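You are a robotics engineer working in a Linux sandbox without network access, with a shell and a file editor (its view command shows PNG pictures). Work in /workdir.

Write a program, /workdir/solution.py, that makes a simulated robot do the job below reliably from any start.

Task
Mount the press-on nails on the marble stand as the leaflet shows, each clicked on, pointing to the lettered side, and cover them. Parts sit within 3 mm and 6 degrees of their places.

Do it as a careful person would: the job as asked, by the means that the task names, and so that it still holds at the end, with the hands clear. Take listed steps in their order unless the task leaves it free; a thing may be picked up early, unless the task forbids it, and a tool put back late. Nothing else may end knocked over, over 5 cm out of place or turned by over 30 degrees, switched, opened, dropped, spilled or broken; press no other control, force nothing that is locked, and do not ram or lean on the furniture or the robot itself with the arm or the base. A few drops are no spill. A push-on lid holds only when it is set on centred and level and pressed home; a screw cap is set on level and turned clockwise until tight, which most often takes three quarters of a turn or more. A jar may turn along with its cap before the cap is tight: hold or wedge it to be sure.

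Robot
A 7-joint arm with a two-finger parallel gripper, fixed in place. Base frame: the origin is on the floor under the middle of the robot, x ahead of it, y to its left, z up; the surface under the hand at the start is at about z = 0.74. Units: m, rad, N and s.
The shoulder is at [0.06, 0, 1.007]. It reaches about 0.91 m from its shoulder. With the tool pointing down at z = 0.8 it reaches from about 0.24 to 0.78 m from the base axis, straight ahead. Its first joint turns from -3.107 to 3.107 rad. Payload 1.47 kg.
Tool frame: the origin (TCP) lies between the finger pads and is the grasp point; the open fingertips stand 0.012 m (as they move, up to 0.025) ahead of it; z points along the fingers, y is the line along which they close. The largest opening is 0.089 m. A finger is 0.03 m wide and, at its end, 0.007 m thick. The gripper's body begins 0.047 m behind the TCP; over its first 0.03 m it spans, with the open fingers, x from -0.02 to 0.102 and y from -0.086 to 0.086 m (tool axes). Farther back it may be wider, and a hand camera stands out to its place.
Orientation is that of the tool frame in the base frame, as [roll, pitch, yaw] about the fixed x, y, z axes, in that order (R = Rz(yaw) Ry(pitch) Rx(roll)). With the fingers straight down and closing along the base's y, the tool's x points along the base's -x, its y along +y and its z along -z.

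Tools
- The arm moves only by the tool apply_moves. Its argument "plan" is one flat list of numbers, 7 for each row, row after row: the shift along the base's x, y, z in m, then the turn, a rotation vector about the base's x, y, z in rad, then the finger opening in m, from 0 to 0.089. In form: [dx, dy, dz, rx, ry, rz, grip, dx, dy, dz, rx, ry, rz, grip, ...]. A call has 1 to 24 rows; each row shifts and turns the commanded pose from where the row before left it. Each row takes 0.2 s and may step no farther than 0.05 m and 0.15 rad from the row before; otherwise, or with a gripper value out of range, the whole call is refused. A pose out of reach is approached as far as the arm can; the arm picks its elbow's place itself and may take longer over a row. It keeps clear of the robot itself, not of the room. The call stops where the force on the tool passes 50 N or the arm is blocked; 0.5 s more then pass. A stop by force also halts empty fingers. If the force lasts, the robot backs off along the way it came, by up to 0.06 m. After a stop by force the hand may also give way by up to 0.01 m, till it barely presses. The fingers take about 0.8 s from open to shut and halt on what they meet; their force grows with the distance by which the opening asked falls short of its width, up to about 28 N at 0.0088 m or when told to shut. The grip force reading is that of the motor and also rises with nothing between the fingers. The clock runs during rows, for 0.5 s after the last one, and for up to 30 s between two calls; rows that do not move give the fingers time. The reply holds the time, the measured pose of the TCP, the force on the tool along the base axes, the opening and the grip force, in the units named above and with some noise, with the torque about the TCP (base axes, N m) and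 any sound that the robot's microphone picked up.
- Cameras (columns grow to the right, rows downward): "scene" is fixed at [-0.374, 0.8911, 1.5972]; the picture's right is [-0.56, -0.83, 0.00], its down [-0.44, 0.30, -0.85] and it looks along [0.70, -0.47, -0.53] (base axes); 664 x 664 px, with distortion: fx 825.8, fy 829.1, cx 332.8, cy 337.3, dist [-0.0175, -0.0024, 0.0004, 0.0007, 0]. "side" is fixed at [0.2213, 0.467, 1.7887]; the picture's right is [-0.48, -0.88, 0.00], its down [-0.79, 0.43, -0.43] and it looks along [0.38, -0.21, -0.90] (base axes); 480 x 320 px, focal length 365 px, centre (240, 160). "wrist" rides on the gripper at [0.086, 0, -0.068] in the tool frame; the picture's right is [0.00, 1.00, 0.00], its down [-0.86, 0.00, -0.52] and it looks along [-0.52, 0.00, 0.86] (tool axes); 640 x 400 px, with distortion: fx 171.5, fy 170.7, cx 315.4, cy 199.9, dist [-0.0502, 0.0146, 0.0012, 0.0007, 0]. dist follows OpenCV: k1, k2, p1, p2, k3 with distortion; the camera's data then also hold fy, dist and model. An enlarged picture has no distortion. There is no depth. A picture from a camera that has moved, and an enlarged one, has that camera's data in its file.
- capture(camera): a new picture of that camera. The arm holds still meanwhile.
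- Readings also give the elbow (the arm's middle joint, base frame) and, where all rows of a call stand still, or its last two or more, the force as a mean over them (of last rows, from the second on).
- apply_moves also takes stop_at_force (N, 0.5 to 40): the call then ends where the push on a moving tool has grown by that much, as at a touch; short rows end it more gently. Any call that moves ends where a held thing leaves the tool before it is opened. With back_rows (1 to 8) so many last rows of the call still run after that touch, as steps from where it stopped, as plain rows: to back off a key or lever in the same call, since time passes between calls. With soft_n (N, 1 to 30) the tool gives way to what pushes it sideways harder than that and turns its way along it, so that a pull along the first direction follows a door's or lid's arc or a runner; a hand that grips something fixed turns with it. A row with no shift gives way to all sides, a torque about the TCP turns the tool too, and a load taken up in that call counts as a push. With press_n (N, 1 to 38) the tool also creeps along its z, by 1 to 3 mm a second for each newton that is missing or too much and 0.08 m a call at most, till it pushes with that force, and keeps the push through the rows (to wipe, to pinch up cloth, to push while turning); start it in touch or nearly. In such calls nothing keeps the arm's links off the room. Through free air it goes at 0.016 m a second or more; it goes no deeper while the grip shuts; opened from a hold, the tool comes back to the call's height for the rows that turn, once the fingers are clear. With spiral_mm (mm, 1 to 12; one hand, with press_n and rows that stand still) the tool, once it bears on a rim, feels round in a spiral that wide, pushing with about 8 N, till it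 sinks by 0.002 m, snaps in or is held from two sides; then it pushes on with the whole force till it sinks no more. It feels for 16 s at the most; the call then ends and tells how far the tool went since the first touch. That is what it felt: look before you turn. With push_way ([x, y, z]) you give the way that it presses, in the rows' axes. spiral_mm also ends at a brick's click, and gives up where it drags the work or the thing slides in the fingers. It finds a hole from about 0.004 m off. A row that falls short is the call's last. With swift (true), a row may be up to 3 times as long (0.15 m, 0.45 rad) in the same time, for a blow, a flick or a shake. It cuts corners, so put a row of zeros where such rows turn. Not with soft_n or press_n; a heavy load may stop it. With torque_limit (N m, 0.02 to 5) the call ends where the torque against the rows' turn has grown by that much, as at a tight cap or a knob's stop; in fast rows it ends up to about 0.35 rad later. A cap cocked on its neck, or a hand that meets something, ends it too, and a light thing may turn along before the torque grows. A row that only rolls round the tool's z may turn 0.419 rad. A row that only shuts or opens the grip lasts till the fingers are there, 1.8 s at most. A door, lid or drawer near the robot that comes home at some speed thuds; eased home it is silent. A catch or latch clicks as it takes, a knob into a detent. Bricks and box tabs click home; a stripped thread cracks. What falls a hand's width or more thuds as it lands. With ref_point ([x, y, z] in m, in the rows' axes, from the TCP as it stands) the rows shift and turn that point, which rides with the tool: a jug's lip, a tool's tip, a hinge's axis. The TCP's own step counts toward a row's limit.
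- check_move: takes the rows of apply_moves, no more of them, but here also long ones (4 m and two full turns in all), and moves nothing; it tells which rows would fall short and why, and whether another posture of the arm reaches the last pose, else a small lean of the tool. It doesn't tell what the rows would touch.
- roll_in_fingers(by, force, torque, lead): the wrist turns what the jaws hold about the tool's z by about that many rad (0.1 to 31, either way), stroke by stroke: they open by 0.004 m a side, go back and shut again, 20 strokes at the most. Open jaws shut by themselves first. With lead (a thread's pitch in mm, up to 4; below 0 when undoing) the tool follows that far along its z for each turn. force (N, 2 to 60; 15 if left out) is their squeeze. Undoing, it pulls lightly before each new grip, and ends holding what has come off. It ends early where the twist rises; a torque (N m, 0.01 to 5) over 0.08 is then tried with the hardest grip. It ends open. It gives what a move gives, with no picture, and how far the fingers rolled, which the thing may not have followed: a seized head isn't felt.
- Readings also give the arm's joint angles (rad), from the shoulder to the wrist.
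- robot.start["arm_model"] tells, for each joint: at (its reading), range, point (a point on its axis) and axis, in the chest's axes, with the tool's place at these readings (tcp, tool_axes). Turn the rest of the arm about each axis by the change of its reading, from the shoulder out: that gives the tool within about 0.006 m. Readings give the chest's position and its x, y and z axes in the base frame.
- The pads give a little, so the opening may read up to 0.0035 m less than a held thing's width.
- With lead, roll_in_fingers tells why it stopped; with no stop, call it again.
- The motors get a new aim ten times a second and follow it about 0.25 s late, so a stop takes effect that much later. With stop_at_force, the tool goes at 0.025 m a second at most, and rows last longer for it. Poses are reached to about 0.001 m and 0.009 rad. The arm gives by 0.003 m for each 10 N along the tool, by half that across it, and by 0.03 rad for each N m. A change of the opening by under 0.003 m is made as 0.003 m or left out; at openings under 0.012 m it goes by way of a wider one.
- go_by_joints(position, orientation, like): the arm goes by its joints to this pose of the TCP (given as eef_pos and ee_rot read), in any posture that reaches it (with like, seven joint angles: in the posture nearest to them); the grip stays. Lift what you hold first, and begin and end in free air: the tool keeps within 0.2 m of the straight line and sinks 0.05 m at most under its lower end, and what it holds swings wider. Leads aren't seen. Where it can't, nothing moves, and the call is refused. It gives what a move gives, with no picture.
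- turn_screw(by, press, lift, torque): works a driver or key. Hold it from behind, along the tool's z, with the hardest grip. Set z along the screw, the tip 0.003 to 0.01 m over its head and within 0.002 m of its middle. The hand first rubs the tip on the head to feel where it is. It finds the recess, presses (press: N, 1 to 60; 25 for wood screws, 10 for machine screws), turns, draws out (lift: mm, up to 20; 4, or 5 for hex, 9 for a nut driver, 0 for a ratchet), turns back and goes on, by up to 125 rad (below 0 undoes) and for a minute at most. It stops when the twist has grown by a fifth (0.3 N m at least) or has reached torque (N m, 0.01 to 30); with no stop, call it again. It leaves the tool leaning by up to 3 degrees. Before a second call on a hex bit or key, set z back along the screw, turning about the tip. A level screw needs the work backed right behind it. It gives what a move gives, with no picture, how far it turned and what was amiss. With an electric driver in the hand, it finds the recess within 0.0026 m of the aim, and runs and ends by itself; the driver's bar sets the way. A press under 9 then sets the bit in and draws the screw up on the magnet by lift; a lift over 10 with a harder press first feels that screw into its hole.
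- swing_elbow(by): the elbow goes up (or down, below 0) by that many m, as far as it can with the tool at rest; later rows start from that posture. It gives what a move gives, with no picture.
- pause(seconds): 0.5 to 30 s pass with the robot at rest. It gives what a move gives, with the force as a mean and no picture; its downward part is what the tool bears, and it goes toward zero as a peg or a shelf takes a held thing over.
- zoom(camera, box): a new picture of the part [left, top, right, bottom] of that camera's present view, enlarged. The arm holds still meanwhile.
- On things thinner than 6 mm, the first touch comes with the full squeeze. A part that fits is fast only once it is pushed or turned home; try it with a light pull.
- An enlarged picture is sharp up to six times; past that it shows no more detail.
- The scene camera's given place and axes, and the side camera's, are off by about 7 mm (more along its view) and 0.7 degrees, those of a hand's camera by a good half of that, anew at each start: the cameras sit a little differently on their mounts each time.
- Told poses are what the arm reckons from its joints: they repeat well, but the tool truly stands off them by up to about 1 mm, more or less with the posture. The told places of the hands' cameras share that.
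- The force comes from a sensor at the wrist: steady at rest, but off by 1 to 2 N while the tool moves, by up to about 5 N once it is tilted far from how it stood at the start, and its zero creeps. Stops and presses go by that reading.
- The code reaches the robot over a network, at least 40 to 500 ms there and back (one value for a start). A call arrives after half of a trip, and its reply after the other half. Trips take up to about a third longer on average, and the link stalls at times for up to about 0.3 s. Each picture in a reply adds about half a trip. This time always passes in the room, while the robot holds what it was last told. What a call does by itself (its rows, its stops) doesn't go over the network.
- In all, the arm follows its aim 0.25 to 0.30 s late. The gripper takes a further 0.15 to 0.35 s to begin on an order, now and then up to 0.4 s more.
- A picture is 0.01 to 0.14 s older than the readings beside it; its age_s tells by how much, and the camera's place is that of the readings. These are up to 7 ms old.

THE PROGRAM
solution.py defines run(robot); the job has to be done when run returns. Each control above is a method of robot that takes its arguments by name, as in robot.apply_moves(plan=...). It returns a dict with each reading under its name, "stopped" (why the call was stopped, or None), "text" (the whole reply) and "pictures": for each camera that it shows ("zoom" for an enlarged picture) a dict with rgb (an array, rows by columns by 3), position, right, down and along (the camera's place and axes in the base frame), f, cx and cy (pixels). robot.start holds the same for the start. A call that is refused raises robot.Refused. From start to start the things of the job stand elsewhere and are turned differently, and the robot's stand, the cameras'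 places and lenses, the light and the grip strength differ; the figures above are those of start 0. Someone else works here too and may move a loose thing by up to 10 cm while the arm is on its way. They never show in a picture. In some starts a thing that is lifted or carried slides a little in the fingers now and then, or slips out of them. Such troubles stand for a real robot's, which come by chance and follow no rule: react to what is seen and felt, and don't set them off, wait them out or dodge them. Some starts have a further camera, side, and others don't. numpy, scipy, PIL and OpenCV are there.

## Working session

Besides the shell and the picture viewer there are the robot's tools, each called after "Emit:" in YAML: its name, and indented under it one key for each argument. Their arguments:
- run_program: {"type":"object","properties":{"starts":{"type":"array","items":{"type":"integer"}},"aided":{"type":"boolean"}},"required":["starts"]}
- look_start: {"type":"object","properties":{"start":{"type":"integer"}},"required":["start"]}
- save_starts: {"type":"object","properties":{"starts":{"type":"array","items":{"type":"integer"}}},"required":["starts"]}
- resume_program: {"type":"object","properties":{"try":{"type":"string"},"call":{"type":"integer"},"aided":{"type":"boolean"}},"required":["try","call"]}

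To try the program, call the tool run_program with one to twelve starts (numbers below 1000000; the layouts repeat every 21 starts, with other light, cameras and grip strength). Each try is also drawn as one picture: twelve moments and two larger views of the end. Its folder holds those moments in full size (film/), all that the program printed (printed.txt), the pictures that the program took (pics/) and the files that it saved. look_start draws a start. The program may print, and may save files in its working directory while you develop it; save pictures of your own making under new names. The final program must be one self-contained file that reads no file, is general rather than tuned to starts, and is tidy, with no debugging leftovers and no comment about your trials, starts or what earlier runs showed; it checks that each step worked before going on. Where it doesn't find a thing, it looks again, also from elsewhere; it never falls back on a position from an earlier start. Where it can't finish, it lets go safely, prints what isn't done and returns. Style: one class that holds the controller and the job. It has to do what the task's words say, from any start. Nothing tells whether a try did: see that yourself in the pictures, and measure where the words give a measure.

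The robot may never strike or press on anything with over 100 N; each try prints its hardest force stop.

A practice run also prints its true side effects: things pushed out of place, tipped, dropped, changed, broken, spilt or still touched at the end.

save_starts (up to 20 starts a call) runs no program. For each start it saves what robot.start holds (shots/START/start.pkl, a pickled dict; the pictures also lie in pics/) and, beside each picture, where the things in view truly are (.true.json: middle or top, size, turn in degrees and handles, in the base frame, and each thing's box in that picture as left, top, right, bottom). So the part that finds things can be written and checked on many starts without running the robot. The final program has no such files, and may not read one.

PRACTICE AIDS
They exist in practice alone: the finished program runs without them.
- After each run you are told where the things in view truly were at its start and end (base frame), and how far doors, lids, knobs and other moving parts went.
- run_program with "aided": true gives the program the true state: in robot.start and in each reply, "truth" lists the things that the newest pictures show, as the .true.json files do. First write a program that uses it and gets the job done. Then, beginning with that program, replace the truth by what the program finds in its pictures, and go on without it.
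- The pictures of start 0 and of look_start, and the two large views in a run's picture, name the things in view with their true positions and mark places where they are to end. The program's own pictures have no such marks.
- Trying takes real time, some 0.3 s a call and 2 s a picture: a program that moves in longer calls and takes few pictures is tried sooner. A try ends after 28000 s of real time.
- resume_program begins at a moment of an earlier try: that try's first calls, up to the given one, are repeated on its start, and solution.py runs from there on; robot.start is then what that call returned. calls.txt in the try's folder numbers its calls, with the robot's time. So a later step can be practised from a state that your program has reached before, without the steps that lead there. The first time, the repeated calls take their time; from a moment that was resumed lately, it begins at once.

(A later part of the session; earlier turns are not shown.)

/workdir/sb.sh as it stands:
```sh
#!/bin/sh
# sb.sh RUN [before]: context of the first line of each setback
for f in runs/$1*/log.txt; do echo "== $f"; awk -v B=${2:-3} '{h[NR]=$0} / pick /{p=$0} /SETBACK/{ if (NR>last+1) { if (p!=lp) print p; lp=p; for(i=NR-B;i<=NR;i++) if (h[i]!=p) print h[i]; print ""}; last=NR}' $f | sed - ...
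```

Emit:
run_program:
  starts: [21,22,23,24,25,26,27,28,29,30,31,32]
  aided: true

```text
start 21: the program ran to its end; ended at 1699 s after 1238 calls; force stops 0; side effects: none; picture: runs/023_start21/film.png
truly, at the start (base frame, m): marble nail stand middle [0.512, 0.156, 0.753], turned -86.0 degrees; nail tip holder middle [0.464, 0.522, 0.749], turned 89.0 degrees; nail tip holder middle [0.477, 0.578, 0.763], turned 12.0 degrees; nail tip holder middle [0.54, 0.455, 0.771], turned -90.0 degrees; nail tip holder middle [0.596, 0.674, 0.763], turned -117.0 degrees; nail tip holder middle [0.471, 0.437, 0.749], turned -94.0 degrees; clear dust cover middle [0.628, 0.17, 0.782], turned -95.0 degrees; red press-on nail middle [0.583, -0.226, 0.756], turned -26.0 degrees; pink press-on nail middle [0.587, -0.152, 0.754], turned -87.0 degrees; white press-on nail middle [0.716, -0.173, 0.748], turned -109.0 degrees; purple press-on nail middle [0.538, -0.145, 0.756], turned -90.0 degrees; blue press-on nail middle [0.428, -0.076, 0.746], turned 125.0 degrees; tip holder board middle [0.55, 0.455, 0.744], turned -90.0 degrees; nail display leaflet middle [0.817, 0.191, 0.873], turned -83.0 degrees
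truly, at the end (base frame, m): marble nail stand middle [0.512, 0.156, 0.753], turned -86.0 degrees; nail tip holder middle [0.505, 0.244, 0.783], turned 127.0 degrees; nail tip holder middle [0.516, 0.113, 0.783], turned 2.0 degrees; nail tip holder middle [0.519, 0.069, 0.783], turned -88.0 degrees; nail tip holder middle [0.512, 0.157, 0.783], turned -9.0 degrees; nail tip holder middle [0.509, 0.2, 0.783], turned -71.0 degrees; clear dust cover middle [0.512, 0.156, 0.802], turned -85.0 degrees; red press-on nail middle [0.503, 0.244, 0.807], turned -86.0 degrees; pink press-on nail middle [0.507, 0.2, 0.807], turned -85.0 degrees; white press-on nail middle [0.51, 0.156, 0.807], turned -85.0 degrees; purple press-on nail middle [0.513, 0.112, 0.807], turned -86.0 degrees; blue press-on nail middle [0.517, 0.068, 0.807], turned -86.0 degrees; nail display leaflet middle [0.817, 0.191, 0.873], turned -83.0 degrees; tip holder board middle [0.55, 0.455, 0.744], turned -90.0 degrees; nail tip board middle [0.55, -0.153, 0.747], turned -91.0 degrees
Setback: the holder has turned in the fingers.
Setback: the pink nail was not gripped well.
The nails are mounted and covered.
t 1699 calls 1235 pics 153 cpu 68

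start 22: the program ran to its end; ended at 1642 s after 1188 calls; force stops 0; side effects: none; picture: runs/023_start22/film.png
truly, at the start (base frame, m): marble nail stand middle [0.552, 0.1, 0.753], turned -89.0 degrees; nail tip holder middle [0.46, 0.28, 0.763], turned 23.0 degrees; nail tip holder middle [0.483, 0.502, 0.749], turned -91.0 degrees; nail tip holder middle [0.553, 0.385, 0.771], turned -94.0 degrees; nail tip holder middle [0.732, 0.351, 0.763], turned -154.0 degrees; nail tip holder middle [0.477, 0.375, 0.749], turned -83.0 degrees; clear dust cover middle [0.64, 0.105, 0.782], turned -90.0 degrees; red press-on nail middle [0.599, -0.331, 0.756], turned -73.0 degrees; pink press-on nail middle [0.441, 0.094, 0.748], turned 116.0 degrees; white press-on nail middle [0.608, -0.277, 0.756], turned 176.0 degrees; purple press-on nail middle [0.554, -0.215, 0.756], turned -91.0 degrees; blue press-on nail middle [0.585, -0.176, 0.754], turned 13.0 degrees; tip holder board middle [0.563, 0.384, 0.744], turned -94.0 degrees
truly, at the end (base frame, m): marble nail stand middle [0.552, 0.1, 0.753], turned -89.0 degrees; nail tip holder middle [0.554, 0.012, 0.783], turned 72.0 degrees; nail tip holder middle [0.551, 0.144, 0.783], turned 179.0 degrees; nail tip holder middle [0.553, 0.057, 0.783], turned -78.0 degrees; nail tip holder middle [0.552, 0.1, 0.783], turned -28.0 degrees; nail tip holder middle [0.55, 0.188, 0.783], turned 130.0 degrees; clear dust cover middle [0.552, 0.1, 0.802], turned 91.0 degrees; red press-on nail middle [0.548, 0.188, 0.807], turned -89.0 degrees; pink press-on nail middle [0.548, 0.144, 0.807], turned -88.0 degrees; white press-on nail middle [0.549, 0.1, 0.807], turned -89.0 degrees; purple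 press-on nail middle [0.551, 0.057, 0.807], turned -90.0 degrees; blue press-on nail middle [0.552, 0.012, 0.807], turned -87.0 degrees; nail display leaflet middle [0.838, 0.092, 0.873], turned -97.0 degrees; tip holder board middle [0.563, 0.384, 0.744], turned -94.0 degrees; nail tip board middle [0.566, -0.215, 0.747], turned -91.0 degrees
truly, parts that move: noodle press thickness dial turns from 0 (shut) to 100 (open) degrees: 0 at the start, 0 to 0 on the way, 0 at the end
Setback: the holder slipped out of the fingers.
Setback: the white nail is no longer where it was.
The nails are mounted and covered.
t 1642 calls 1184 pics 147 cpu 66

start 23: the program ran to its end; ended at 2047 s after 1438 calls; force stops 0; side effects: none; picture: runs/023_start23/film.png
truly, at the start (base frame, m): marble nail stand middle [0.535, -0.011, 0.753], turned -86.0 degrees; nail tip holder middle [0.543, 0.24, 0.771], turned 101.0 degrees; nail tip holder middle [0.653, 0.208, 0.763], turned 3.0 degrees; nail tip holder middle [0.519, 0.283, 0.771], turned -90.0 degrees; nail tip holder middle [0.745, 0.258, 0.763], turned 96.0 degrees; nail tip holder middle [0.62, 0.435, 0.763], turned -67.0 degrees; clear dust cover middle [0.642, -0.001, 0.782], turned -92.0 degrees; red press-on nail middle [0.767, -0.256, 0.748], turned 135.0 degrees; pink press-on nail middle [0.454, -0.118, 0.748], turned -8.0 degrees; white press-on nail middle [0.576, -0.413, 0.756], turned -144.0 degrees; purple press-on nail middle [0.545, -0.295, 0.756], turned -92.0 degrees; blue press-on nail middle [0.533, -0.227, 0.754], turned -140.0 degrees; tip holder board middle [0.529, 0.283, 0.744], turned -90.0 degrees
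truly, at the end (base frame, m): marble nail stand middle [0.535, -0.011, 0.753], turned -86.0 degrees; nail tip holder middle [0.528, 0.077, 0.783], turned 87.0 degrees; nail tip holder middle [0.535, -0.011, 0.783], turned -25.0 degrees; nail tip holder middle [0.542, -0.099, 0.783], turned -165.0 degrees; nail tip holder middle [0.538, -0.055, 0.783], turned -102.0 degrees; nail tip holder middle [0.532, 0.033, 0.783], turned -141.0 degrees; clear dust cover middle [0.535, -0.01, 0.802], turned -85.0 degrees; red press-on nail middle [0.525, 0.076, 0.807], turned -86.0 degrees; pink press-on nail middle [0.53, 0.033, 0.807], turned -85.0 degrees; white press-on nail middle [0.532, -0.011, 0.807], turned -86.0 degrees; purple press-on nail middle [0.536, -0.055, 0.807], turned -85.0 degrees; blue press-on nail middle [0.54, -0.099, 0.807], turned -85.0 degrees; nail display leaflet middle [0.813, 0.002, 0.873], turned -82.0 degrees; nail tip board middle [0.557, -0.295, 0.747], turned -92.0 degrees; tip holder board middle [0.529, 0.283, 0.744], turned -90.0 degrees
truly, parts that move: noodle press thickness dial turns from 0 (shut) to 100 (open) degrees: 0 at the start, 0 to 0 on the way, 0 at the end
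Setback: the holder slipped out of the fingers.
Setback: the holder slipped out of the fingers.
Setback: the red nail slipped out of the fingers.
Setback: the red nail slipped out of the fingers.
The nails are mounted and covered.
t 2047 calls 1432 pics 171 cpu 98

start 24: the program ran to its end; ended at 2232 s after 1602 calls; force stops 0; side effects: none; picture: runs/023_start24/film.png
truly, at the start (base frame, m): marble nail stand middle [0.517, 0.16, 0.753], turned -100.0 degrees; nail tip holder middle [0.481, 0.571, 0.749], turned 86.0 degrees; nail tip holder middle [0.592, 0.589, 0.771], turned 154.0 degrees; nail tip holder middle [0.563, 0.484, 0.771], turned -84.0 degrees; nail tip holder middle [0.761, 0.409, 0.763], turned -118.0 degrees; nail tip holder middle [0.411, 0.475, 0.763], turned -38.0 degrees; clear dust cover middle [0.656, 0.149, 0.782], turned -104.0 degrees; red press-on nail middle [0.589, -0.226, 0.756], turned 17.0 degrees; pink press-on nail middle [0.61, -0.009, 0.746], turned 56.0 degrees; white press-on nail middle [0.65, -0.362, 0.748], turned 54.0 degrees; purple press-on nail middle [0.538, -0.145, 0.756], turned -90.0 degrees; blue press-on nail middle [0.416, 0.014, 0.746], turned 0.0 degrees; nail tip board middle [0.55, -0.145, 0.747], turned -90.0 degrees
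truly, at the end (base frame, m): marble nail stand middle [0.517, 0.16, 0.753], turned -100.0 degrees; nail tip holder middle [0.532, 0.246, 0.783], turned -64.0 degrees; nail tip holder middle [0.503, 0.073, 0.783], turned -178.0 degrees; nail tip holder middle [0.525, 0.203, 0.783], turned 47.0 degrees; nail tip holder middle [0.518, 0.161, 0.783], turned -161.0 degrees; nail tip holder middle [0.51, 0.117, 0.783], turned 151.0 degrees; clear dust cover middle [0.517, 0.161, 0.802], turned -100.0 degrees; red press-on nail middle [0.53, 0.247, 0.807], turned -100.0 degrees; pink press-on nail middle [0.523, 0.203, 0.807], turned -98.0 degrees; white press-on nail middle [0.515, 0.161, 0.807], turned -100.0 degrees; purple press-on nail middle [0.508, 0.117, 0.807], turned -100.0 degrees; blue press-on nail middle [0.501, 0.073, 0.807], turned -99.0 degrees; nail display leaflet middle [0.835, 0.156, 0.873], turned -92.0 degrees; nail tip board middle [0.55, -0.145, 0.747], turned -90.0 degrees; tip holder board middle [0.573, 0.485, 0.744], turned -84.0 degrees
Setback: the holder slipped out of the fingers.
Setback: the holder slipped out of the fingers.
Setback: the holder slipped out of the fingers.
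Setback: the holder slipped out of the fingers.
Setback: the holder slipped out of the fingers.
Setback: the red nail does not go in.
Setback: the white nail slipped out of the fingers.
The nails are mounted and covered.
t 2232 calls 1596 pics 187 cpu 94

start 25: the program ran to its end; ended at 1508 s after 979 calls; force stops 0; side effects: none; picture: runs/023_start25/film.png
truly, at the start (base frame, m): marble nail stand middle [0.593, 0.047, 0.753], turned -92.0 degrees; nail tip holder middle [0.622, 0.287, 0.771], turned 62.0 degrees; nail tip holder middle [0.448, 0.338, 0.763], turned 121.0 degrees; nail tip holder middle [0.585, 0.387, 0.771], turned -89.0 degrees; nail tip holder middle [0.698, 0.238, 0.763], turned -168.0 degrees; nail tip holder middle [0.779, 0.431, 0.763], turned 124.0 degrees; clear dust cover middle [0.708, 0.062, 0.782], turned -84.0 degrees; red press-on nail middle [0.741, -0.183, 0.748], turned 33.0 degrees; pink press-on nail middle [0.377, -0.142, 0.748], turned 150.0 degrees; white press-on nail middle [0.689, -0.344, 0.748], turned 142.0 degrees; purple press-on nail middle [0.586, -0.244, 0.756], turned -90.0 degrees; blue press-on nail middle [0.509, -0.029, 0.746], turned -34.0 degrees; nail tip board middle [0.598, -0.244, 0.747], turned -90.0 degrees
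truly, at the end (base frame, m): marble nail stand middle [0.593, 0.047, 0.753], turned -92.0 degrees; nail tip holder middle [0.592, 0.003, 0.783], turned 75.0 degrees; nail tip holder middle [0.591, -0.041, 0.783], turned 120.0 degrees; nail tip holder middle [0.593, 0.047, 0.783], turned -91.0 degrees; nail tip holder middle [0.595, 0.091, 0.783], turned -138.0 degrees; nail tip holder middle [0.597, 0.135, 0.783], turned -59.0 degrees; clear dust cover middle [0.593, 0.047, 0.802], turned 88.0 degrees; red press-on nail middle [0.594, 0.135, 0.807], turned -92.0 degrees; pink press-on nail middle [0.593, 0.092, 0.807], turned -94.0 degrees; white press-on nail middle [0.591, 0.047, 0.807], turned -91.0 degrees; purple press-on nail middle [0.59, 0.003, 0.807], turned -92.0 degrees; blue press-on nail middle [0.588, -0.041, 0.807], turned -94.0 degrees; nail display leaflet middle [0.883, 0.017, 0.873], turned -90.0 degrees; nail tip board middle [0.598, -0.244, 0.747], turned -90.0 degrees; tip holder board middle [0.595, 0.387, 0.744], turned -89.0 degrees
truly, parts that move: noodle press thickness dial turns from 0 (shut) to 100 (open) degrees: 0 at the start, 0 to 0 on the way, 0 at the end
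The nails are mounted and covered.
t 1508 calls 972 pics 127 cpu 53

start 26: the program ran to its end; ended at 1950 s after 1241 calls; force stops 0; side effects: none; picture: runs/023_start26/film.png
truly, at the start (base frame, m): marble nail stand middle [0.532, 0.048, 0.753], turned -89.0 degrees; nail tip holder middle [0.692, 0.312, 0.763], turned -61.0 degrees; nail tip holder middle [0.365, 0.298, 0.763], turned -172.0 degrees; nail tip holder middle [0.54, 0.355, 0.771], turned -90.0 degrees; nail tip holder middle [0.452, 0.37, 0.763], turned 173.0 degrees; nail tip holder middle [0.678, 0.453, 0.763], turned -114.0 degrees; clear dust cover middle [0.65, 0.056, 0.782], turned -90.0 degrees; red press-on nail middle [0.745, -0.234, 0.748], turned 156.0 degrees; pink press-on nail middle [0.418, -0.085, 0.748], turned 179.0 degrees; white press-on nail middle [0.631, -0.177, 0.748], turned 146.0 degrees; purple press-on nail middle [0.538, -0.245, 0.756], turned -90.0 degrees; blue press-on nail middle [0.58, -0.164, 0.754], turned 110.0 degrees; tip holder board middle [0.55, 0.355, 0.744], turned -90.0 degrees
truly, at the end (base frame, m): marble nail stand middle [0.532, 0.048, 0.753], turned -89.0 degrees; nail tip holder middle [0.534, -0.04, 0.783], turned 104.0 degrees; nail tip holder middle [0.531, 0.136, 0.783], turned -40.0 degrees; nail tip holder middle [0.532, 0.048, 0.783], turned -168.0 degrees; nail tip holder middle [0.534, 0.003, 0.783], turned 116.0 degrees; nail tip holder middle [0.532, 0.091, 0.783], turned 147.0 degrees; clear dust cover middle [0.533, 0.048, 0.802], turned 91.0 degrees; red press-on nail middle [0.529, 0.136, 0.807], turned -89.0 degrees; pink press-on nail middle [0.529, 0.091, 0.807], turned -89.0 degrees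; white press-on nail middle [0.529, 0.048, 0.807], turned -89.0 degrees; purple press-on nail middle [0.531, 0.003, 0.807], turned -86.0 degrees; blue press-on nail middle [0.532, -0.04, 0.807], turned -87.0 degrees; nail display leaflet middle [0.799, 0.052, 0.873], turned -89.0 degrees; nail tip board middle [0.55, -0.245, 0.747], turned -90.0 degrees; tip holder board middle [0.55, 0.355, 0.744], turned -90.0 degrees
truly, parts that move: noodle press thickness dial turns from 0 (shut) to 100 (open) degrees: 0 at the start, 0 to 0 on the way, 0 at the end
Setback: the holder slipped out of the fingers.
Setback: the holder slipped out of the fingers.
Setback: the holder slipped out of the fingers.
The nails are mounted and covered.
t 1949 calls 1233 pics 151 cpu 69

start 27: the program ran to its end; ended at 1284 s after 1089 calls; force stops 0; side effects: none; picture: runs/023_start27/film.png
truly, at the start (base frame, m): marble nail stand middle [0.598, -0.001, 0.753], turned -91.0 degrees; nail tip holder middle [0.632, 0.393, 0.771], turned -155.0 degrees; nail tip holder middle [0.596, 0.258, 0.771], turned 2.0 degrees; nail tip holder middle [0.588, 0.305, 0.771], turned -92.0 degrees; nail tip holder middle [0.704, 0.227, 0.763], turned -109.0 degrees; nail tip holder middle [0.52, 0.142, 0.75], turned -31.0 degrees; clear dust cover middle [0.688, 0.02, 0.782], turned -88.0 degrees; red press-on nail middle [0.687, -0.316, 0.748], turned 125.0 degrees; pink press-on nail middle [0.478, -0.282, 0.748], turned 16.0 degrees; white press-on nail middle [0.641, -0.396, 0.756], turned -119.0 degrees; purple press-on nail middle [0.588, -0.295, 0.756], turned -90.0 degrees; blue press-on nail middle [0.642, -0.262, 0.755], turned -71.0 degrees
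truly, at the end (base frame, m): marble nail stand middle [0.598, -0.001, 0.753], turned -91.0 degrees; nail tip holder middle [0.6, 0.043, 0.783], turned 146.0 degrees; nail tip holder middle [0.598, -0.088, 0.783], turned 17.0 degrees; nail tip holder middle [0.599, -0.044, 0.783], turned -169.0 degrees; nail tip holder middle [0.598, -0.001, 0.783], turned -168.0 degrees; nail tip holder middle [0.6, 0.087, 0.783], turned -108.0 degrees; clear dust cover middle [0.599, 0.0, 0.802], turned 90.0 degrees; red press-on nail middle [0.597, 0.087, 0.807], turned -91.0 degrees; pink press-on nail middle [0.597, 0.043, 0.807], turned -87.0 degrees; white press-on nail middle [0.595, -0.001, 0.807], turned -90.0 degrees; purple press-on nail middle [0.596, -0.044, 0.807], turned -91.0 degrees; blue press-on nail middle [0.596, -0.088, 0.807], turned -89.0 degrees; nail display leaflet middle [0.857, -0.012, 0.873], turned -88.0 degrees; nail tip board middle [0.6, -0.295, 0.747], turned -90.0 degrees; tip holder board middle [0.598, 0.305, 0.744], turned -92.0 degrees
Setback: the cover is no longer where it was.
The nails are mounted and covered.
t 1284 calls 1076 pics 145 cpu 65

start 28: the program ran to its end; ended at 2194 s after 1586 calls; force stops 0; side effects: none; picture: runs/023_start28/film.png
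truly, at the start (base frame, m): marble nail stand middle [0.538, 0.142, 0.753], turned -96.0 degrees; nail tip holder middle [0.552, 0.556, 0.771], turned 85.0 degrees; nail tip holder middle [0.786, 0.409, 0.763], turned -114.0 degrees; nail tip holder middle [0.527, 0.478, 0.771], turned -82.0 degrees; nail tip holder middle [0.65, 0.363, 0.763], turned 42.0 degrees; nail tip holder middle [0.454, 0.474, 0.749], turned -81.0 degrees; clear dust cover middle [0.648, 0.176, 0.782], turned -93.0 degrees; red press-on nail middle [0.64, -0.221, 0.748], turned 2.0 degrees; pink press-on nail middle [0.58, -0.056, 0.754], turned -134.0 degrees; white press-on nail middle [0.634, -0.328, 0.748], turned -44.0 degrees; purple press-on nail middle [0.538, -0.145, 0.756], turned -90.0 degrees; blue press-on nail middle [0.623, -0.188, 0.746], turned -112.0 degrees; nail tip board middle [0.55, -0.145, 0.747], turned -90.0 degrees
truly, at the end (base frame, m): marble nail stand middle [0.538, 0.142, 0.753], turned -96.0 degrees; nail tip holder middle [0.538, 0.142, 0.783], turned -70.0 degrees; nail tip holder middle [0.542, 0.186, 0.783], turned -63.0 degrees; nail tip holder middle [0.53, 0.054, 0.783], turned -143.0 degrees; nail tip holder middle [0.534, 0.098, 0.783], turned 96.0 degrees; nail tip holder middle [0.548, 0.23, 0.783], turned 121.0 degrees; clear dust cover middle [0.539, 0.141, 0.802], turned -96.0 degrees; red press-on nail middle [0.545, 0.23, 0.807], turned -96.0 degrees; pink press-on nail middle [0.54, 0.186, 0.807], turned -96.0 degrees; white press-on nail middle [0.536, 0.142, 0.807], turned -94.0 degrees; purple press-on nail middle [0.532, 0.099, 0.807], turned -96.0 degrees; blue press-on nail middle [0.528, 0.054, 0.807], turned -95.0 degrees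; nail display leaflet middle [0.834, 0.12, 0.873], turned -99.0 degrees; nail tip board middle [0.55, -0.145, 0.747], turned -90.0 degrees; tip holder board middle [0.537, 0.479, 0.744], turned -82.0 degrees
Setback: the holder slipped out of the fingers.
Setback: the holder slipped out of the fingers.
Setback: the purple nail slipped out of the fingers.
Setback: the red nail does not go in.
Setback: the cover does not go in.
The nails are mounted and covered.
t 2194 calls 1585 pics 205 cpu 85

start 29: the program ran to its end; ended at 2220 s after 1564 calls; force stops 0; side effects: none; picture: runs/023_start29/film.png
truly, at the start (base frame, m): marble nail stand middle [0.611, 0.047, 0.753], turned -85.0 degrees; nail tip holder middle [0.778, 0.35, 0.763], turned 48.0 degrees; nail tip holder middle [0.791, 0.434, 0.763], turned -126.0 degrees; nail tip holder middle [0.64, 0.355, 0.771], turned -90.0 degrees; nail tip holder middle [0.563, 0.233, 0.749], turned -91.0 degrees; nail tip holder middle [0.489, 0.358, 0.763], turned -116.0 degrees; clear dust cover middle [0.749, 0.068, 0.782], turned -103.0 degrees; red press-on nail middle [0.751, -0.26, 0.748], turned -149.0 degrees; pink press-on nail middle [0.631, -0.167, 0.754], turned -13.0 degrees; white press-on nail middle [0.753, -0.177, 0.748], turned 88.0 degrees; purple press-on nail middle [0.638, -0.245, 0.756], turned -90.0 degrees; blue press-on nail middle [0.679, -0.158, 0.754], turned -52.0 degrees; tip holder board middle [0.65, 0.355, 0.744], turned -90.0 degrees
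truly, at the end (base frame, m): marble nail stand middle [0.611, 0.047, 0.753], turned -85.0 degrees; nail tip holder middle [0.611, 0.047, 0.783], turned -87.0 degrees; nail tip holder middle [0.608, 0.092, 0.783], turned -158.0 degrees; nail tip holder middle [0.615, 0.004, 0.783], turned -163.0 degrees; nail tip holder middle [0.604, 0.136, 0.783], turned -96.0 degrees; nail tip holder middle [0.619, -0.041, 0.783], turned -126.0 degrees; clear dust cover middle [0.612, 0.047, 0.802], turned 95.0 degrees; red press-on nail middle [0.602, 0.135, 0.807], turned -85.0 degrees; pink press-on nail middle [0.605, 0.091, 0.807], turned -85.0 degrees; white press-on nail middle [0.608, 0.047, 0.807], turned -87.0 degrees; purple press-on nail middle [0.613, 0.004, 0.807], turned -85.0 degrees; blue press-on nail middle [0.617, -0.041, 0.807], turned -85.0 degrees; nail display leaflet middle [0.937, 0.033, 0.873], turned -87.0 degrees; nail tip board middle [0.65, -0.245, 0.747], turned -90.0 degrees; tip holder board middle [0.65, 0.355, 0.744], turned -90.0 degrees
truly, parts that move: noodle press thickness dial turns from 0 (shut) to 100 (open) degrees: 0 at the start, 0 to 0 on the way, 0 at the end
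Setback: the holder slipped out of the fingers.
Setback: the holder slipped out of the fingers.
Setback: the holder slipped out of the fingers.
Setback: no clear route was found.
The nails are mounted and covered.
t 2220 calls 1546 pics 207 cpu 118

start 30: the program ran to its end; ended at 1411 s after 1084 calls; force stops 0; side effects: none; picture: runs/023_start30/film.png
truly, at the start (base frame, m): marble nail stand middle [0.54, -0.095, 0.753], turned -90.0 degrees; nail tip holder middle [0.63, 0.416, 0.763], turned 97.0 degrees; nail tip holder middle [0.543, 0.465, 0.763], turned 126.0 degrees; nail tip holder middle [0.526, 0.197, 0.771], turned -84.0 degrees; nail tip holder middle [0.724, 0.19, 0.763], turned 170.0 degrees; nail tip holder middle [0.589, 0.113, 0.771], turned -29.0 degrees; clear dust cover middle [0.629, -0.086, 0.782], turned -90.0 degrees; red press-on nail middle [0.693, -0.564, 0.748], turned -178.0 degrees; pink press-on nail middle [0.447, -0.043, 0.748], turned -72.0 degrees; white press-on nail middle [0.695, -0.387, 0.748], turned 119.0 degrees; purple press-on nail middle [0.538, -0.395, 0.756], turned -90.0 degrees; blue press-on nail middle [0.473, -0.368, 0.746], turned 100.0 degrees; tip holder board middle [0.536, 0.198, 0.744], turned -84.0 degrees
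truly, at the end (base frame, m): marble nail stand middle [0.54, -0.095, 0.753], turned -90.0 degrees; nail tip holder middle [0.54, -0.007, 0.783], turned 36.0 degrees; nail tip holder middle [0.541, -0.094, 0.783], turned 53.0 degrees; nail tip holder middle [0.541, -0.183, 0.783], turned -141.0 degrees; nail tip holder middle [0.541, -0.052, 0.783], turned 124.0 degrees; nail tip holder middle [0.541, -0.14, 0.783], turned -58.0 degrees; clear dust cover middle [0.541, -0.095, 0.802], turned 90.0 degrees; red press-on nail middle [0.538, -0.007, 0.807], turned -90.0 degrees; pink press-on nail middle [0.538, -0.052, 0.807], turned -91.0 degrees; white press-on nail middle [0.538, -0.094, 0.807], turned -90.0 degrees; purple press-on nail middle [0.538, -0.14, 0.807], turned -90.0 degrees; blue press-on nail middle [0.538, -0.183, 0.807], turned -90.0 degrees; nail display leaflet middle [0.803, -0.113, 0.873], turned -96.0 degrees; tip holder board middle [0.536, 0.198, 0.744], turned -84.0 degrees; nail tip board middle [0.55, -0.395, 0.747], turned -90.0 degrees
truly, parts that move: noodle press thickness dial turns from 0 (shut) to 100 (open) degrees: 0 at the start, 0 to 0 on the way, 0 at the end
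The nails are mounted and covered.
t 1411 calls 1082 pics 131 cpu 61

start 31: the program ran to its end; ended at 1417 s after 1027 calls; force stops 0; side effects: none; picture: runs/023_start31/film.png
truly, at the start (base frame, m): marble nail stand middle [0.538, 0.166, 0.753], turned -84.0 degrees; nail tip holder middle [0.57, 0.502, 0.771], turned 84.0 degrees; nail tip holder middle [0.65, 0.351, 0.763], turned 28.0 degrees; nail tip holder middle [0.537, 0.454, 0.771], turned -87.0 degrees; nail tip holder middle [0.636, 0.423, 0.763], turned -169.0 degrees; nail tip holder middle [0.522, 0.41, 0.771], turned -167.0 degrees; clear dust cover middle [0.65, 0.157, 0.782], turned -93.0 degrees; red press-on nail middle [0.676, -0.144, 0.748], turned 13.0 degrees; pink press-on nail middle [0.441, -0.175, 0.748], turned -43.0 degrees; white press-on nail middle [0.74, -0.335, 0.748], turned -138.0 degrees; purple press-on nail middle [0.555, -0.139, 0.756], turned -90.0 degrees; blue press-on nail middle [0.465, -0.145, 0.746], turned 144.0 degrees; nail tip board middle [0.567, -0.139, 0.747], turned -90.0 degrees
truly, at the end (base frame, m): marble nail stand middle [0.538, 0.166, 0.753], turned -84.0 degrees; nail tip holder middle [0.533, 0.209, 0.783], turned 90.0 degrees; nail tip holder middle [0.538, 0.165, 0.783], turned 34.0 degrees; nail tip holder middle [0.543, 0.122, 0.783], turned -80.0 degrees; nail tip holder middle [0.529, 0.254, 0.783], turned -163.0 degrees; nail tip holder middle [0.547, 0.078, 0.783], turned -179.0 degrees; clear dust cover middle [0.539, 0.167, 0.802], turned -84.0 degrees; red press-on nail middle [0.527, 0.254, 0.807], turned -84.0 degrees; pink press-on nail middle [0.531, 0.209, 0.807], turned -84.0 degrees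; white press-on nail middle [0.535, 0.165, 0.807], turned -84.0 degrees; purple press-on nail middle [0.541, 0.122, 0.807], turned -84.0 degrees; blue press-on nail middle [0.545, 0.078, 0.807], turned -84.0 degrees; nail display leaflet middle [0.829, 0.136, 0.873], turned -81.0 degrees; tip holder board middle [0.547, 0.454, 0.744], turned -87.0 degrees; nail tip board middle [0.567, -0.139, 0.747], turned -90.0 degrees
The nails are mounted and covered.
t 1417 calls 1021 pics 130 cpu 53

start 32: the program ran to its end; ended at 1927 s after 1501 calls; force stops 0; side effects: none; picture: runs/023_start32/film.png
truly, at the start (base frame, m): marble nail stand middle [0.527, 0.055, 0.753], turned -84.0 degrees; nail tip holder middle [0.748, 0.484, 0.763], turned 82.0 degrees; nail tip holder middle [0.449, 0.359, 0.763], turned -137.0 degrees; nail tip holder middle [0.575, 0.34, 0.771], turned -87.0 degrees; nail tip holder middle [0.734, 0.274, 0.763], turned 99.0 degrees; nail tip holder middle [0.585, 0.565, 0.763], turned -79.0 degrees; clear dust cover middle [0.629, 0.067, 0.782], turned -89.0 degrees; red press-on nail middle [0.67, -0.376, 0.748], turned -102.0 degrees; pink press-on nail middle [0.579, -0.087, 0.748], turned 81.0 degrees; white press-on nail middle [0.622, -0.308, 0.748], turned 170.0 degrees; purple press-on nail middle [0.538, -0.245, 0.756], turned -90.0 degrees; blue press-on nail middle [0.616, -0.249, 0.746], turned -159.0 degrees
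truly, at the end (base frame, m): marble nail stand middle [0.527, 0.055, 0.753], turned -84.0 degrees; nail tip holder middle [0.517, 0.143, 0.783], turned -92.0 degrees; nail tip holder middle [0.536, -0.033, 0.783], turned 139.0 degrees; nail tip holder middle [0.53, 0.012, 0.783], turned -116.0 degrees; nail tip holder middle [0.526, 0.055, 0.783], turned -164.0 degrees; nail tip holder middle [0.522, 0.099, 0.783], turned -91.0 degrees; clear dust cover middle [0.527, 0.054, 0.802], turned -84.0 degrees; red press-on nail middle [0.514, 0.143, 0.807], turned -85.0 degrees; pink press-on nail middle [0.52, 0.099, 0.807], turned -85.0 degrees; white press-on nail middle [0.523, 0.054, 0.807], turned -85.0 degrees; purple press-on nail middle [0.528, 0.011, 0.807], turned -84.0 degrees; blue press-on nail middle [0.534, -0.033, 0.807], turned -83.0 degrees; nail display leaflet middle [0.789, 0.026, 0.873], turned -90.0 degrees; tip holder board middle [0.585, 0.341, 0.744], turned -87.0 degrees; nail tip board middle [0.55, -0.245, 0.747], turned -90.0 degrees
Setback: the holder slipped out of the fingers.
Setback: the blue nail is no longer where it was.
Setback: the blue nail slipped out of the fingers.
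The nails are mounted and covered.
t 1927 calls 1494 pics 172 cpu 98
```

```bash
cd /workdir && ./sb.sh 023 3 | head -230
```

```text
== runs/023_start21/log.txt
 714.7 #502 pick <holder [388.9 340.5 739.9] rpy[0. 0. 0.6] s0.76> grasp(w19.7 o31.7 tcp[388.9 340.5 774.4] lean-0 putNone c0.0)
 749.7 #526 reach 5s [503.1 243.6 808.2] err [-0.35 0.05 0.12] [-0.2 -0.09 -0.08]
 749.7 #526 line_up -2
 749.7 #527 refit v77 <holder [498.4 243.2 773.7] rpy[-2.4 -0.2 -85.6] s0.29> d [-4.83 -0.17 -0.31] [-0.2 2.5 -0. ]
 749.7 #527 SETBACK the holder has turned in the fingers

1380.7 #997 pick <pink [582.5 -158.2 754.1] rpy[87.2 -0.6 142.6] s0.84> grasp(w30.0 o42.0 tcp[592.8 -140.8 776.4] lean14 put-62 c2.5)
1411.6 #1019 feel_down 10.2 True [0.3 0. -6.8] [0.2 -0.3 -0.3]
1413.8 #1021 reach 2s [595. -140.4 776.9] err [-0.01 0.23 -0.23] [-0.24 0.22 0.42]
1415.7 #1022 ! None row 1: the held thing left the tool; t [596.4 -137.6 781. ] [0. -0.1 0.5] w0.0
1417.3 #1023 SETBACK the pink nail was not gripped well

== runs/023_start22/log.txt
 579.8 #403 pick <holder [419.8 299.1 739.8] rpy[0. 0. 7.1] s0.79> grasp(w19.7 o31.7 tcp[419.8 299.1 774.3] lean-0 putNone c0.0)
 598.9 #415 hold [0.09 0.12 34.5 ] w20.0 <holder [420.3 298.7 740.2] rpy[0.4 -0.2 136.6] s0.79>
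 600.2 #416 insert -1
 604.0 #418 ! None the held thing left the tool; the comm [484.5 222.1 834.4] [0.3 0.4 0.4] w0.0
 604.0 #418 SETBACK the holder slipped out of the fingers

 956.3 #676 pick <white [608.1 -279.3 747.8] rpy[0. 0. 86.4] s0.94> grasp(w14.0 o26.0 tcp[608.1 -279.3 775.8] lean-0 putNone c0.0)
 970.5 #685 recognise [v92] <white [618.8 -297.2 748. ] rpy[0. 0. 83.1] s0.28> d [10.72 -17.91 0. ] dyaw -3.4
 970.5 #685 refit v92 <white [607.6 -278.4 748. ] rpy[0. 0. 85.9] s0.29> d [-0.54 0.9 0. ] [0. 0. -0.5]
 970.5 #685 SETBACK the white nail is no longer where it was

== runs/023_start23/log.txt
 322.4 #219 pick <holder [542.7 238.7 747.7] rpy[0. 0. -2.1] s0.87> grasp(w19.7 o31.7 tcp[542.7 238.7 782.2] lean-0 putNone c0.0)
 350.5 #239 hold [0.43 -0.19 34.84] w19.6 <holder [542.6 239. 748.6] rpy[0.2 0.3 -44.7] s0.87>
 351.9 #240 insert 1
 363.1 #247 ! None the held thing left the tool; the comm [539.5 -50.5 869.1] [0.2 0.5 -0.2] w0.0
 363.1 #247 SETBACK the holder slipped out of the fingers

 719.8 #494 pick <holder [377.2 125.3 750.8] rpy[93.8 -19. 12.9] s0.73> grasp(w17.7 o29.7 tcp[388.1 82. 767. ] lean-58 put34 c1.7)
 757.8 #518 reach 5s [388. 83.5 767.6] err [0.2 0.29 -0.17] [0.06 0.19 0. ]
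 759.3 #519 hold [10. 0.02 46.08] w17.7 <holder [377.8 126.9 751.5] rpy[93.8 -19. 12.2] s0.73>
 760.9 #520 ! None row 3: the held thing left the tool; t [387.4 84.2 792.6] [-0.5 0.5 0. ] w0.0
 760.9 #520 SETBACK the holder slipped out of the fingers

1081.9 #748 pick <red [763.3 -257.7 739.7] rpy[0. 0. 45.5] s0.83> grasp(w15.8 o27.8 tcp[758.1 -263. 768.8] lean18 put18 c0.7)
1112.5 #768 hold [2.23 0. 29.61] w15.6 <red [764.1 -258.5 740.1] rpy[0. 0. 45.4] s0.83>
1114.2 #769 set_aside 0.3142
1117.3 #771 ! None the held thing left the tool; the comm [696.4 -259.3 814.9] [-0.2 0.8 0. ] w0.0
1117.3 #771 SETBACK the red nail slipped out of the fingers

1661.3 #1157 pick <red [417.8 -259.3 739.7] rpy[0. 0. 33.7] s0.80> grasp(w15.8 o27.8 tcp[417.8 -259.3 767.8] lean-0 putNone c0.7)
1692.9 #1177 hold [-0.01 -0.1 28.48] w15.6 <red [419.1 -256.8 740.4] rpy[0. 0. 33.3] s0.80>
1694.3 #1178 insert -2
1699.0 #1181 ! thud the held thing left the tool; the comm [447.3 -58. 879.1] [0. -0.1 0.4] w0.0
1699.0 #1181 SETBACK the red nail slipped out of the fingers

== runs/023_start24/log.txt
 231.2 #160 pick <holder [410.8 474.7 739.9] rpy[0. 0. 1.6] s0.81> grasp(w19.7 o31.7 tcp[410.8 474.7 774.4] lean-0 putNone c0.0)
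 258.4 #177 hold [0.16 -0.05 34.4 ] w19.8 <holder [409.9 476.7 740.2] rpy[0. 0.1 -157. ] s0.81>
 259.9 #178 insert 2
 261.7 #179 ! None the held thing left the tool; the comm [388.7 358.7 810.8] [0. 0.5 0.2] w0.0
 261.7 #179 SETBACK the holder slipped out of the fingers

 343.4 #238 pick <holder [562.2 484. 747.9] rpy[0. 0. -1.] s0.85> grasp(w19.7 o31.7 tcp[562.2 484. 782.4] lean-0 putNone c0.1)
 366.6 #254 hold [-0.19 0.19 34.55] w19.5 <holder [564.3 484.2 748. ] rpy[0.2 -0.3 16. ] s0.85>
 368.1 #255 insert 2
 370.6 #256 ! None the held thing left the tool; the comm [547.2 381. 822.1] [0.1 -0.3 0.1] w0.0
 370.6 #256 SETBACK the holder slipped out of the fingers

 382.4 #267 pick <holder [564.3 387. 747.9] rpy[0. 0. 4.5] s0.79> grasp(w19.7 o31.7 tcp[564.3 387. 782.4] lean-0 putNone c0.1)
 403.2 #281 hold [-0.12 0.23 35.33] w19.8 <holder [563.4 387.8 747.6] rpy[-0.1 -0.4 118.6] s0.79>
 404.7 #282 insert 2
 408.9 #284 ! None the held thing left the tool; the comm [521.9 178.1 849.4] [-0.1 -0.3 0.1] w0.0
 408.9 #284 SETBACK the holder slipped out of the fingers

 962.4 #664 pick <holder [504. 574. 750.3] rpy[92.6 -4.2 -82.9] s0.80> grasp(w17.7 o29.7 tcp[462.3 568.6 769.5] lean38 put-54 c1.8)
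 986.8 #682 hold [-21.12 -0.03 40.9 ] w17.6 <holder [502.6 573.4 750.5] rpy[92.6 -4.2 -82.9] s0.80>
 988.1 #683 set_aside -0.9425
 989.8 #684 ! None the held thing left the tool; the comm [460.4 567.9 814.2] [0.1 0. -0.1] w0.0
 989.8 #684 SETBACK the holder slipped out of the fingers

1005.9 #697 pick <holder [487. 564.3 750.4] rpy[92.7 -2.5 -82.1] s0.90> grasp(w17.7 o29.7 tcp[444.6 558.3 770.6] lean-46 put46 c1.9)
1027.8 #711 hold [15.39 0.22 44.55] w17.9 <holder [487.8 564.1 749.9] rpy[92.7 -2.5 -82.2] s0.90>
1029.2 #712 set_aside 0.8029
1030.9 #713 ! None the held thing left the tool; the comm [444.1 542.9 797.6] [0.3 0.1 0.4] w0.0
1030.9 #713 SETBACK the holder slipped out of the fingers

1252.2 #874 pick <red [586.9 -222.1 747.9] rpy[0. 0. -73.5] s0.84> grasp(w15.8 o27.8 tcp[586.9 -222.1 776. ] lean-0 putNone c0.0)
1405.8 #994 feel_down 20.0 True [-0.2 0.2 -3.2] [0.3 0. 0.6]
1405.8 #994 hold [-0.26 -0.04 28.54] w15.7 <red [531. 247.6 805.9] rpy[-0.3 0.3 170.5] s0.84>
1408.9 #997 reach 2s [531.4 247.1 839.4] err [0.24 0.5 -0.1 ] [-0.09 0.09 -0.01]
1408.9 #997 SETBACK the red nail does not go in

1450.0 #1025 pick <white [648.8 -358.2 739.9] rpy[0. 0. -36.3] s0.89> grasp(w14.0 o26.0 tcp[648.8 -358.2 767.9] lean-0 putNone c0.0)
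1481.1 #1045 hold [0.18 -0.05 29.56] w13.4 <white [649.4 -359.8 740.4] rpy[0. 0. -36.] s0.89>
1482.5 #1046 insert 0
1485.6 #1048 ! None the held thing left the tool; the comm [579.7 -229.6 847.2] [1. 0.6 0.4] w0.0
1485.6 #1048 SETBACK the white nail slipped out of the fingers

== runs/023_start25/log.txt
== runs/023_start26/log.txt
 273.9 #169 pick <holder [364.7 297.3 740.2] rpy[0. 0. 1.6] s0.83> grasp(w19.7 o31.7 tcp[364.7 297.3 774.7] lean-0 putNone c0.0)
 305.9 #186 hold [-0.07 -0.13 35.07] w19.6 <holder [367.1 300.8 740.3] rpy[-0.3 0.2 88.5] s0.83>
 307.5 #187 insert 2
 309.3 #188 ! None the held thing left the tool; the comm [391.3 251.7 810.8] [0.3 0.3 -0.6] w0.0
 309.3 #188 SETBACK the holder slipped out of the fingers

 323.6 #199 pick <holder [380.2 279.6 751.7] rpy[94.6 -26.2 18.6] s0.74> grasp(w17.7 o29.7 tcp[395. 240.4 768.5] lean-50 put42 c1.9)
 355.1 #217 hold [14. 0.06 42.51] w17.6 <holder [378.6 279. 752.5] rpy[94.6 -26.2 18.9] s0.74>
 356.6 #218 set_aside 0.733
 361.9 #220 ! None the held thing left the tool; the comm [397.8 189. 802. ] [0. -0.2 -0.2] w0.0
 361.9 #220 SETBACK the holder slipped out of the fingers

 942.9 #587 pick <holder [389.4 139.9 740.2] rpy[0. 0. 24.] s0.74> grasp(w19.7 o31.7 tcp[389.4 139.9 774.7] lean-0 putNone c0.0)
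 963.6 #599 hold [0.81 0.06 34.76] w19.6 <holder [389.1 140.3 740. ] rpy[0.3 -0.1 -117.1] s0.74>
 965.1 #600 insert -2
 966.9 #601 ! None the held thing left the tool; the comm [458.3 137.3 833.5] [-0.3 0. -0.1] w0.0
 966.9 #601 SETBACK the holder slipped out of the fingers

== runs/023_start27/log.txt
1204.3 #1001 pick <cover [686.4 20. 740.5] rpy[0. 0. -87.5] s0.85> grasp(w16.0 o28.0 tcp[686.4 20. 834.6] lean-0 putNone c1.2)
1214.9 #1008 recognise [v124] <cover [674.7 32. 740.5] rpy[0. 0. -86.2] s0.11> d [-11.7 11.93 0. ] dyaw 1.3
1214.9 #1008 refit v124 <cover [683.7 19.8 740.5] rpy[0. 0. -87.1] s0.10> d [-2.67 -0.26 0. ] [0. 0. 0.4]
1214.9 #1009 face_cover v125 <cover [674. 31.9 740.5] rpy[0. 0. -90.9] s0.11> w0.16 d [-0.7 -0.01 0. ] [0. 0. -4.7]
1214.9 #1009 SETBACK the cover is no longer where it was

== runs/023_start28/log.txt
 228.2 #156 pick <holder [526.6 477.9 748.1] rpy[0. 0. 4.1] s0.80> grasp(w19.7 o31.7 tcp[526.6 477.9 782.6] lean-0 putNone c0.0)
 272.8 #185 refit v42 <holder [527.8 55.2 834.6] rpy[0.9 -0. -96.1] s0.80> d [-0.64 0.31 -0. ] [-0.1 -0.9 0. ]
 272.8 #185 hold [0.48 0.22 34.15] w19.9 <holder [527.8 55.2 834.6] rpy[0.9 -0. -96.1] s0.80>
 276.8 #186 ! None row 4: the held thing left the tool; t [528.8 54.5 808.7] [-0.2 0.2 -0.3] w0.0
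 276.8 #186 SETBACK the holder slipped out of the fingers

 692.1 #472 pick <holder [419.1 337.7 740.1] rpy[0. 0. -1.] s0.84> grasp(w19.7 o31.7 tcp[419.1 337.7 774.6] lean-0 putNone c0.0)
 719.4 #491 hold [-0.94 0.13 35.17] w19.5 <holder [420.4 336.7 740.7] rpy[-0.2 -0.2 75.4] s0.84>
 720.7 #492 insert -1
 722.8 #493 ! None the held thing left the tool; the comm [452.3 296.9 817.1] [-0.3 -0.1 -0.4] w0.0
 722.8 #493 SETBACK the holder slipped out of the fingers

 933.4 #644 pick <purple [539.9 -144.7 748.1] rpy[0. 0. -179.6] s0.86> grasp(w12.8 o24.8 tcp[539.9 -144.7 776.1] lean-0 putNone c0.0)
 959.9 #661 hold [0.01 -0.1 28.78] w12.9 <purple [538.6 -145.2 748.4] rpy[0. 0. 179.8] s0.86>
 961.2 #662 insert 1
 965.7 #664 ! None the held thing left the tool; the comm [447.4 -32.2 827.5] [0.1 0.5 -0.5] w0.0
 965.7 #664 SETBACK the purple nail slipped out of the fingers

 979.7 #675 pick <red [639.8 -218.5 740.1] rpy[0. 0. -88.3] s0.87> grasp(w15.8 o27.8 tcp[639.8 -218.5 768.2] lean-0 putNone c0.8)
1122.3 #782 feel_down 20.0 True [0.5 -0.1 -3.5] [0. 0.3 -0.9]
1122.3 #782 hold [-1.56 0.29 28.31] w15.6 <red [547.6 230.7 806.1] rpy[0.2 0.1 173.5] s0.87>
1125.5 #785 reach 2s [546.2 230.1 839.4] err [0.12 -0.01 0.3 ] [0.26 0.23 -0.04]
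1125.5 #785 SETBACK the red nail does not go in

1935.9 #1377 pick <cover [646.5 176. 740.6] rpy[0. 0. -92.9] s0.85> grasp(w16.0 o28.0 tcp[646.5 176. 834.7] lean-0 putNone c1.2)
2072.4 #1491 feel_down 19.0 True [0.8 0. -3.3] [0.2 0. -0.4]
2072.4 #1491 hold [2.54 1.1 93.14] w16.0 <cover [538.2 142.9 767.1] rpy[0. 0. -95.9] s0.85>
2075.6 #1494 reach 2s [540. 140.4 865.2] err [0.31 0.14 0.3 ] [0.03 -0.01 0.07]
2075.6 #1494 SETBACK the cover does not go in

== runs/023_start29/log.txt
 479.8 #323 pick <holder [509.8 340.1 739.6] rpy[0. 0. 3.7] s0.80> grasp(w19.7 o31.7 tcp[509.8 340.1 774.1] lean-0 putNone c0.0)
 500.1 #336 insert 0
 505.1 #339 REFUSED go_by_joints it found no way there; nothing [1.06 0.3 -0.75 2.39 -0.28 0.04 -1.62] [2.2 -0.53 -1.98 2.18 -0.98 0.57 -1.82] [0.57 0.16 0.84] [0.59
 507.1 #340 ! None row 5: the held thing left the tool; t [589.3 105.4 855.9] [0.1 0.5 0.3] w0.0
 507.1 #340 SETBACK the holder slipped out of the fingers

 823.6 #553 pick <holder [585.8 232.4 749.8] rpy[91.6 15.3 -89.7] s0.84> grasp(w17.7 o29.7 tcp[545.1 232.5 768.6] lean-46 put46 c1.7)
 862.3 #579 hold [14.69 -0.18 42.52] w18.0 <holder [587. 230.7 750.4] rpy[91.6 15.3 -89.2] s0.84>
 863.8 #580 set_aside 0.8029
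 866.1 #581 ! None the held thing left the tool; the comm [521.8 228.1 796. ] [-0.3 0.2 0.2] w0.0
 866.1 #581 SETBACK the holder slipped out of the fingers

 946.3 #638 pick <holder [450. 100.3 739.6] rpy[0. 0. 4.1] s0.72> grasp(w19.7 o31.7 tcp[450. 100.3 774.1] lean-0 putNone c0.1)
 964.4 #650 hold [-0.48 -0.06 34.72] w19.6 <holder [448.9 101.5 741.3] rpy[0.1 0.1 -164. ] s0.72>
 965.8 #651 insert -1
 969.3 #653 ! None the held thing left the tool; the comm [519.5 111.8 867.9] [1. -0.7 -0.3] w0.0
 969.3 #653 SETBACK the holder slipped out of the fingers

2059.5 #1431 pick <cover [747.3 67.3 739.6] rpy[0. 0. 77.6] s0.65> grasp(w16.0 o28.0 tcp[747.3 67.3 833.7] lean-0 putNone c1.2)
2090.6 #1452 hold [1.11 -0.15 94.23] w16.1 <cover [751.4 64.6 739.8] rpy[0.4 0.1 77.6] s0.65>
2091.9 #1453 insert 0
2091.9 #1453 retreat
2098.3 #1456 SETBACK no clear route was found

== runs/023_start30/log.txt
== runs/023_start31/log.txt
== runs/023_start32/log.txt
 551.2 #415 pick <holder [451.3 301. 740.2] rpy[0. 0. 3.3] s0.79> grasp(w19.7 o31.7 tcp[451.3 301. 774.7] lean-0 putNone c0.0)
 569.0 #427 hold [-0.33 -0.06 34.43] w19.9 <holder [451.2 300.4 741.1] rpy[0. 0.1 45.8] s0.79>
 570.3 #428 insert -1
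 574.5 #430 ! thud the held thing left the tool; the comm [521.3 98.6 870.4] [0.2 0.1 0. ] w0.0
 574.5 #430 SETBACK the holder slipped out of the fingers

1330.9 #1026 pick <blue [619.9 -242.5 746.9] rpy[92.1 0.6 -53.7] s0.80> grasp(w12.5 o24.5 tcp[624.6 -239.1 767.2] lean-2 put-2 c6.3)
1342.3 #1035 recognise [v121] <blue [607. -254.2 746.7] rpy[92.1 0.6 -50.9] s0.15> d [-12.57 -12.05 0. ] dyaw 2.8
1342.3 #1035 refit v121 <blue [619.4 -240.6 746.7] rpy[92.1 0.6 -52.7] s0.18> d [-0.52 1.96 0. ] [-0. 0. 1.]
1342.3 #1035 SETBACK the blue nail is no longer where it was

1552.2 #1194 pick <blue [359.8 -67.7 747.4] rpy[94.4 -0.9 180. ] s0.93> grasp(w26.0 o38.0 tcp[357.7 -41.1 766.7] lean-58 put26 c2.7)
1586.5 #1219 hold [-2.52 -2.26 33.13] w26.0 <blue [360.2 -67.3 747.8] rpy[94.4 -0.9 -180. ] s0.93>
1587.8 #1220 set_aside 0.4538
1590.7 #1222 ! None the held thing left the tool; the comm [382.6 -42.3 801.1] [-0.3 -4.3 0.3] w0.0
1590.7 #1222 SETBACK the blue nail slipped out of the fingers
```

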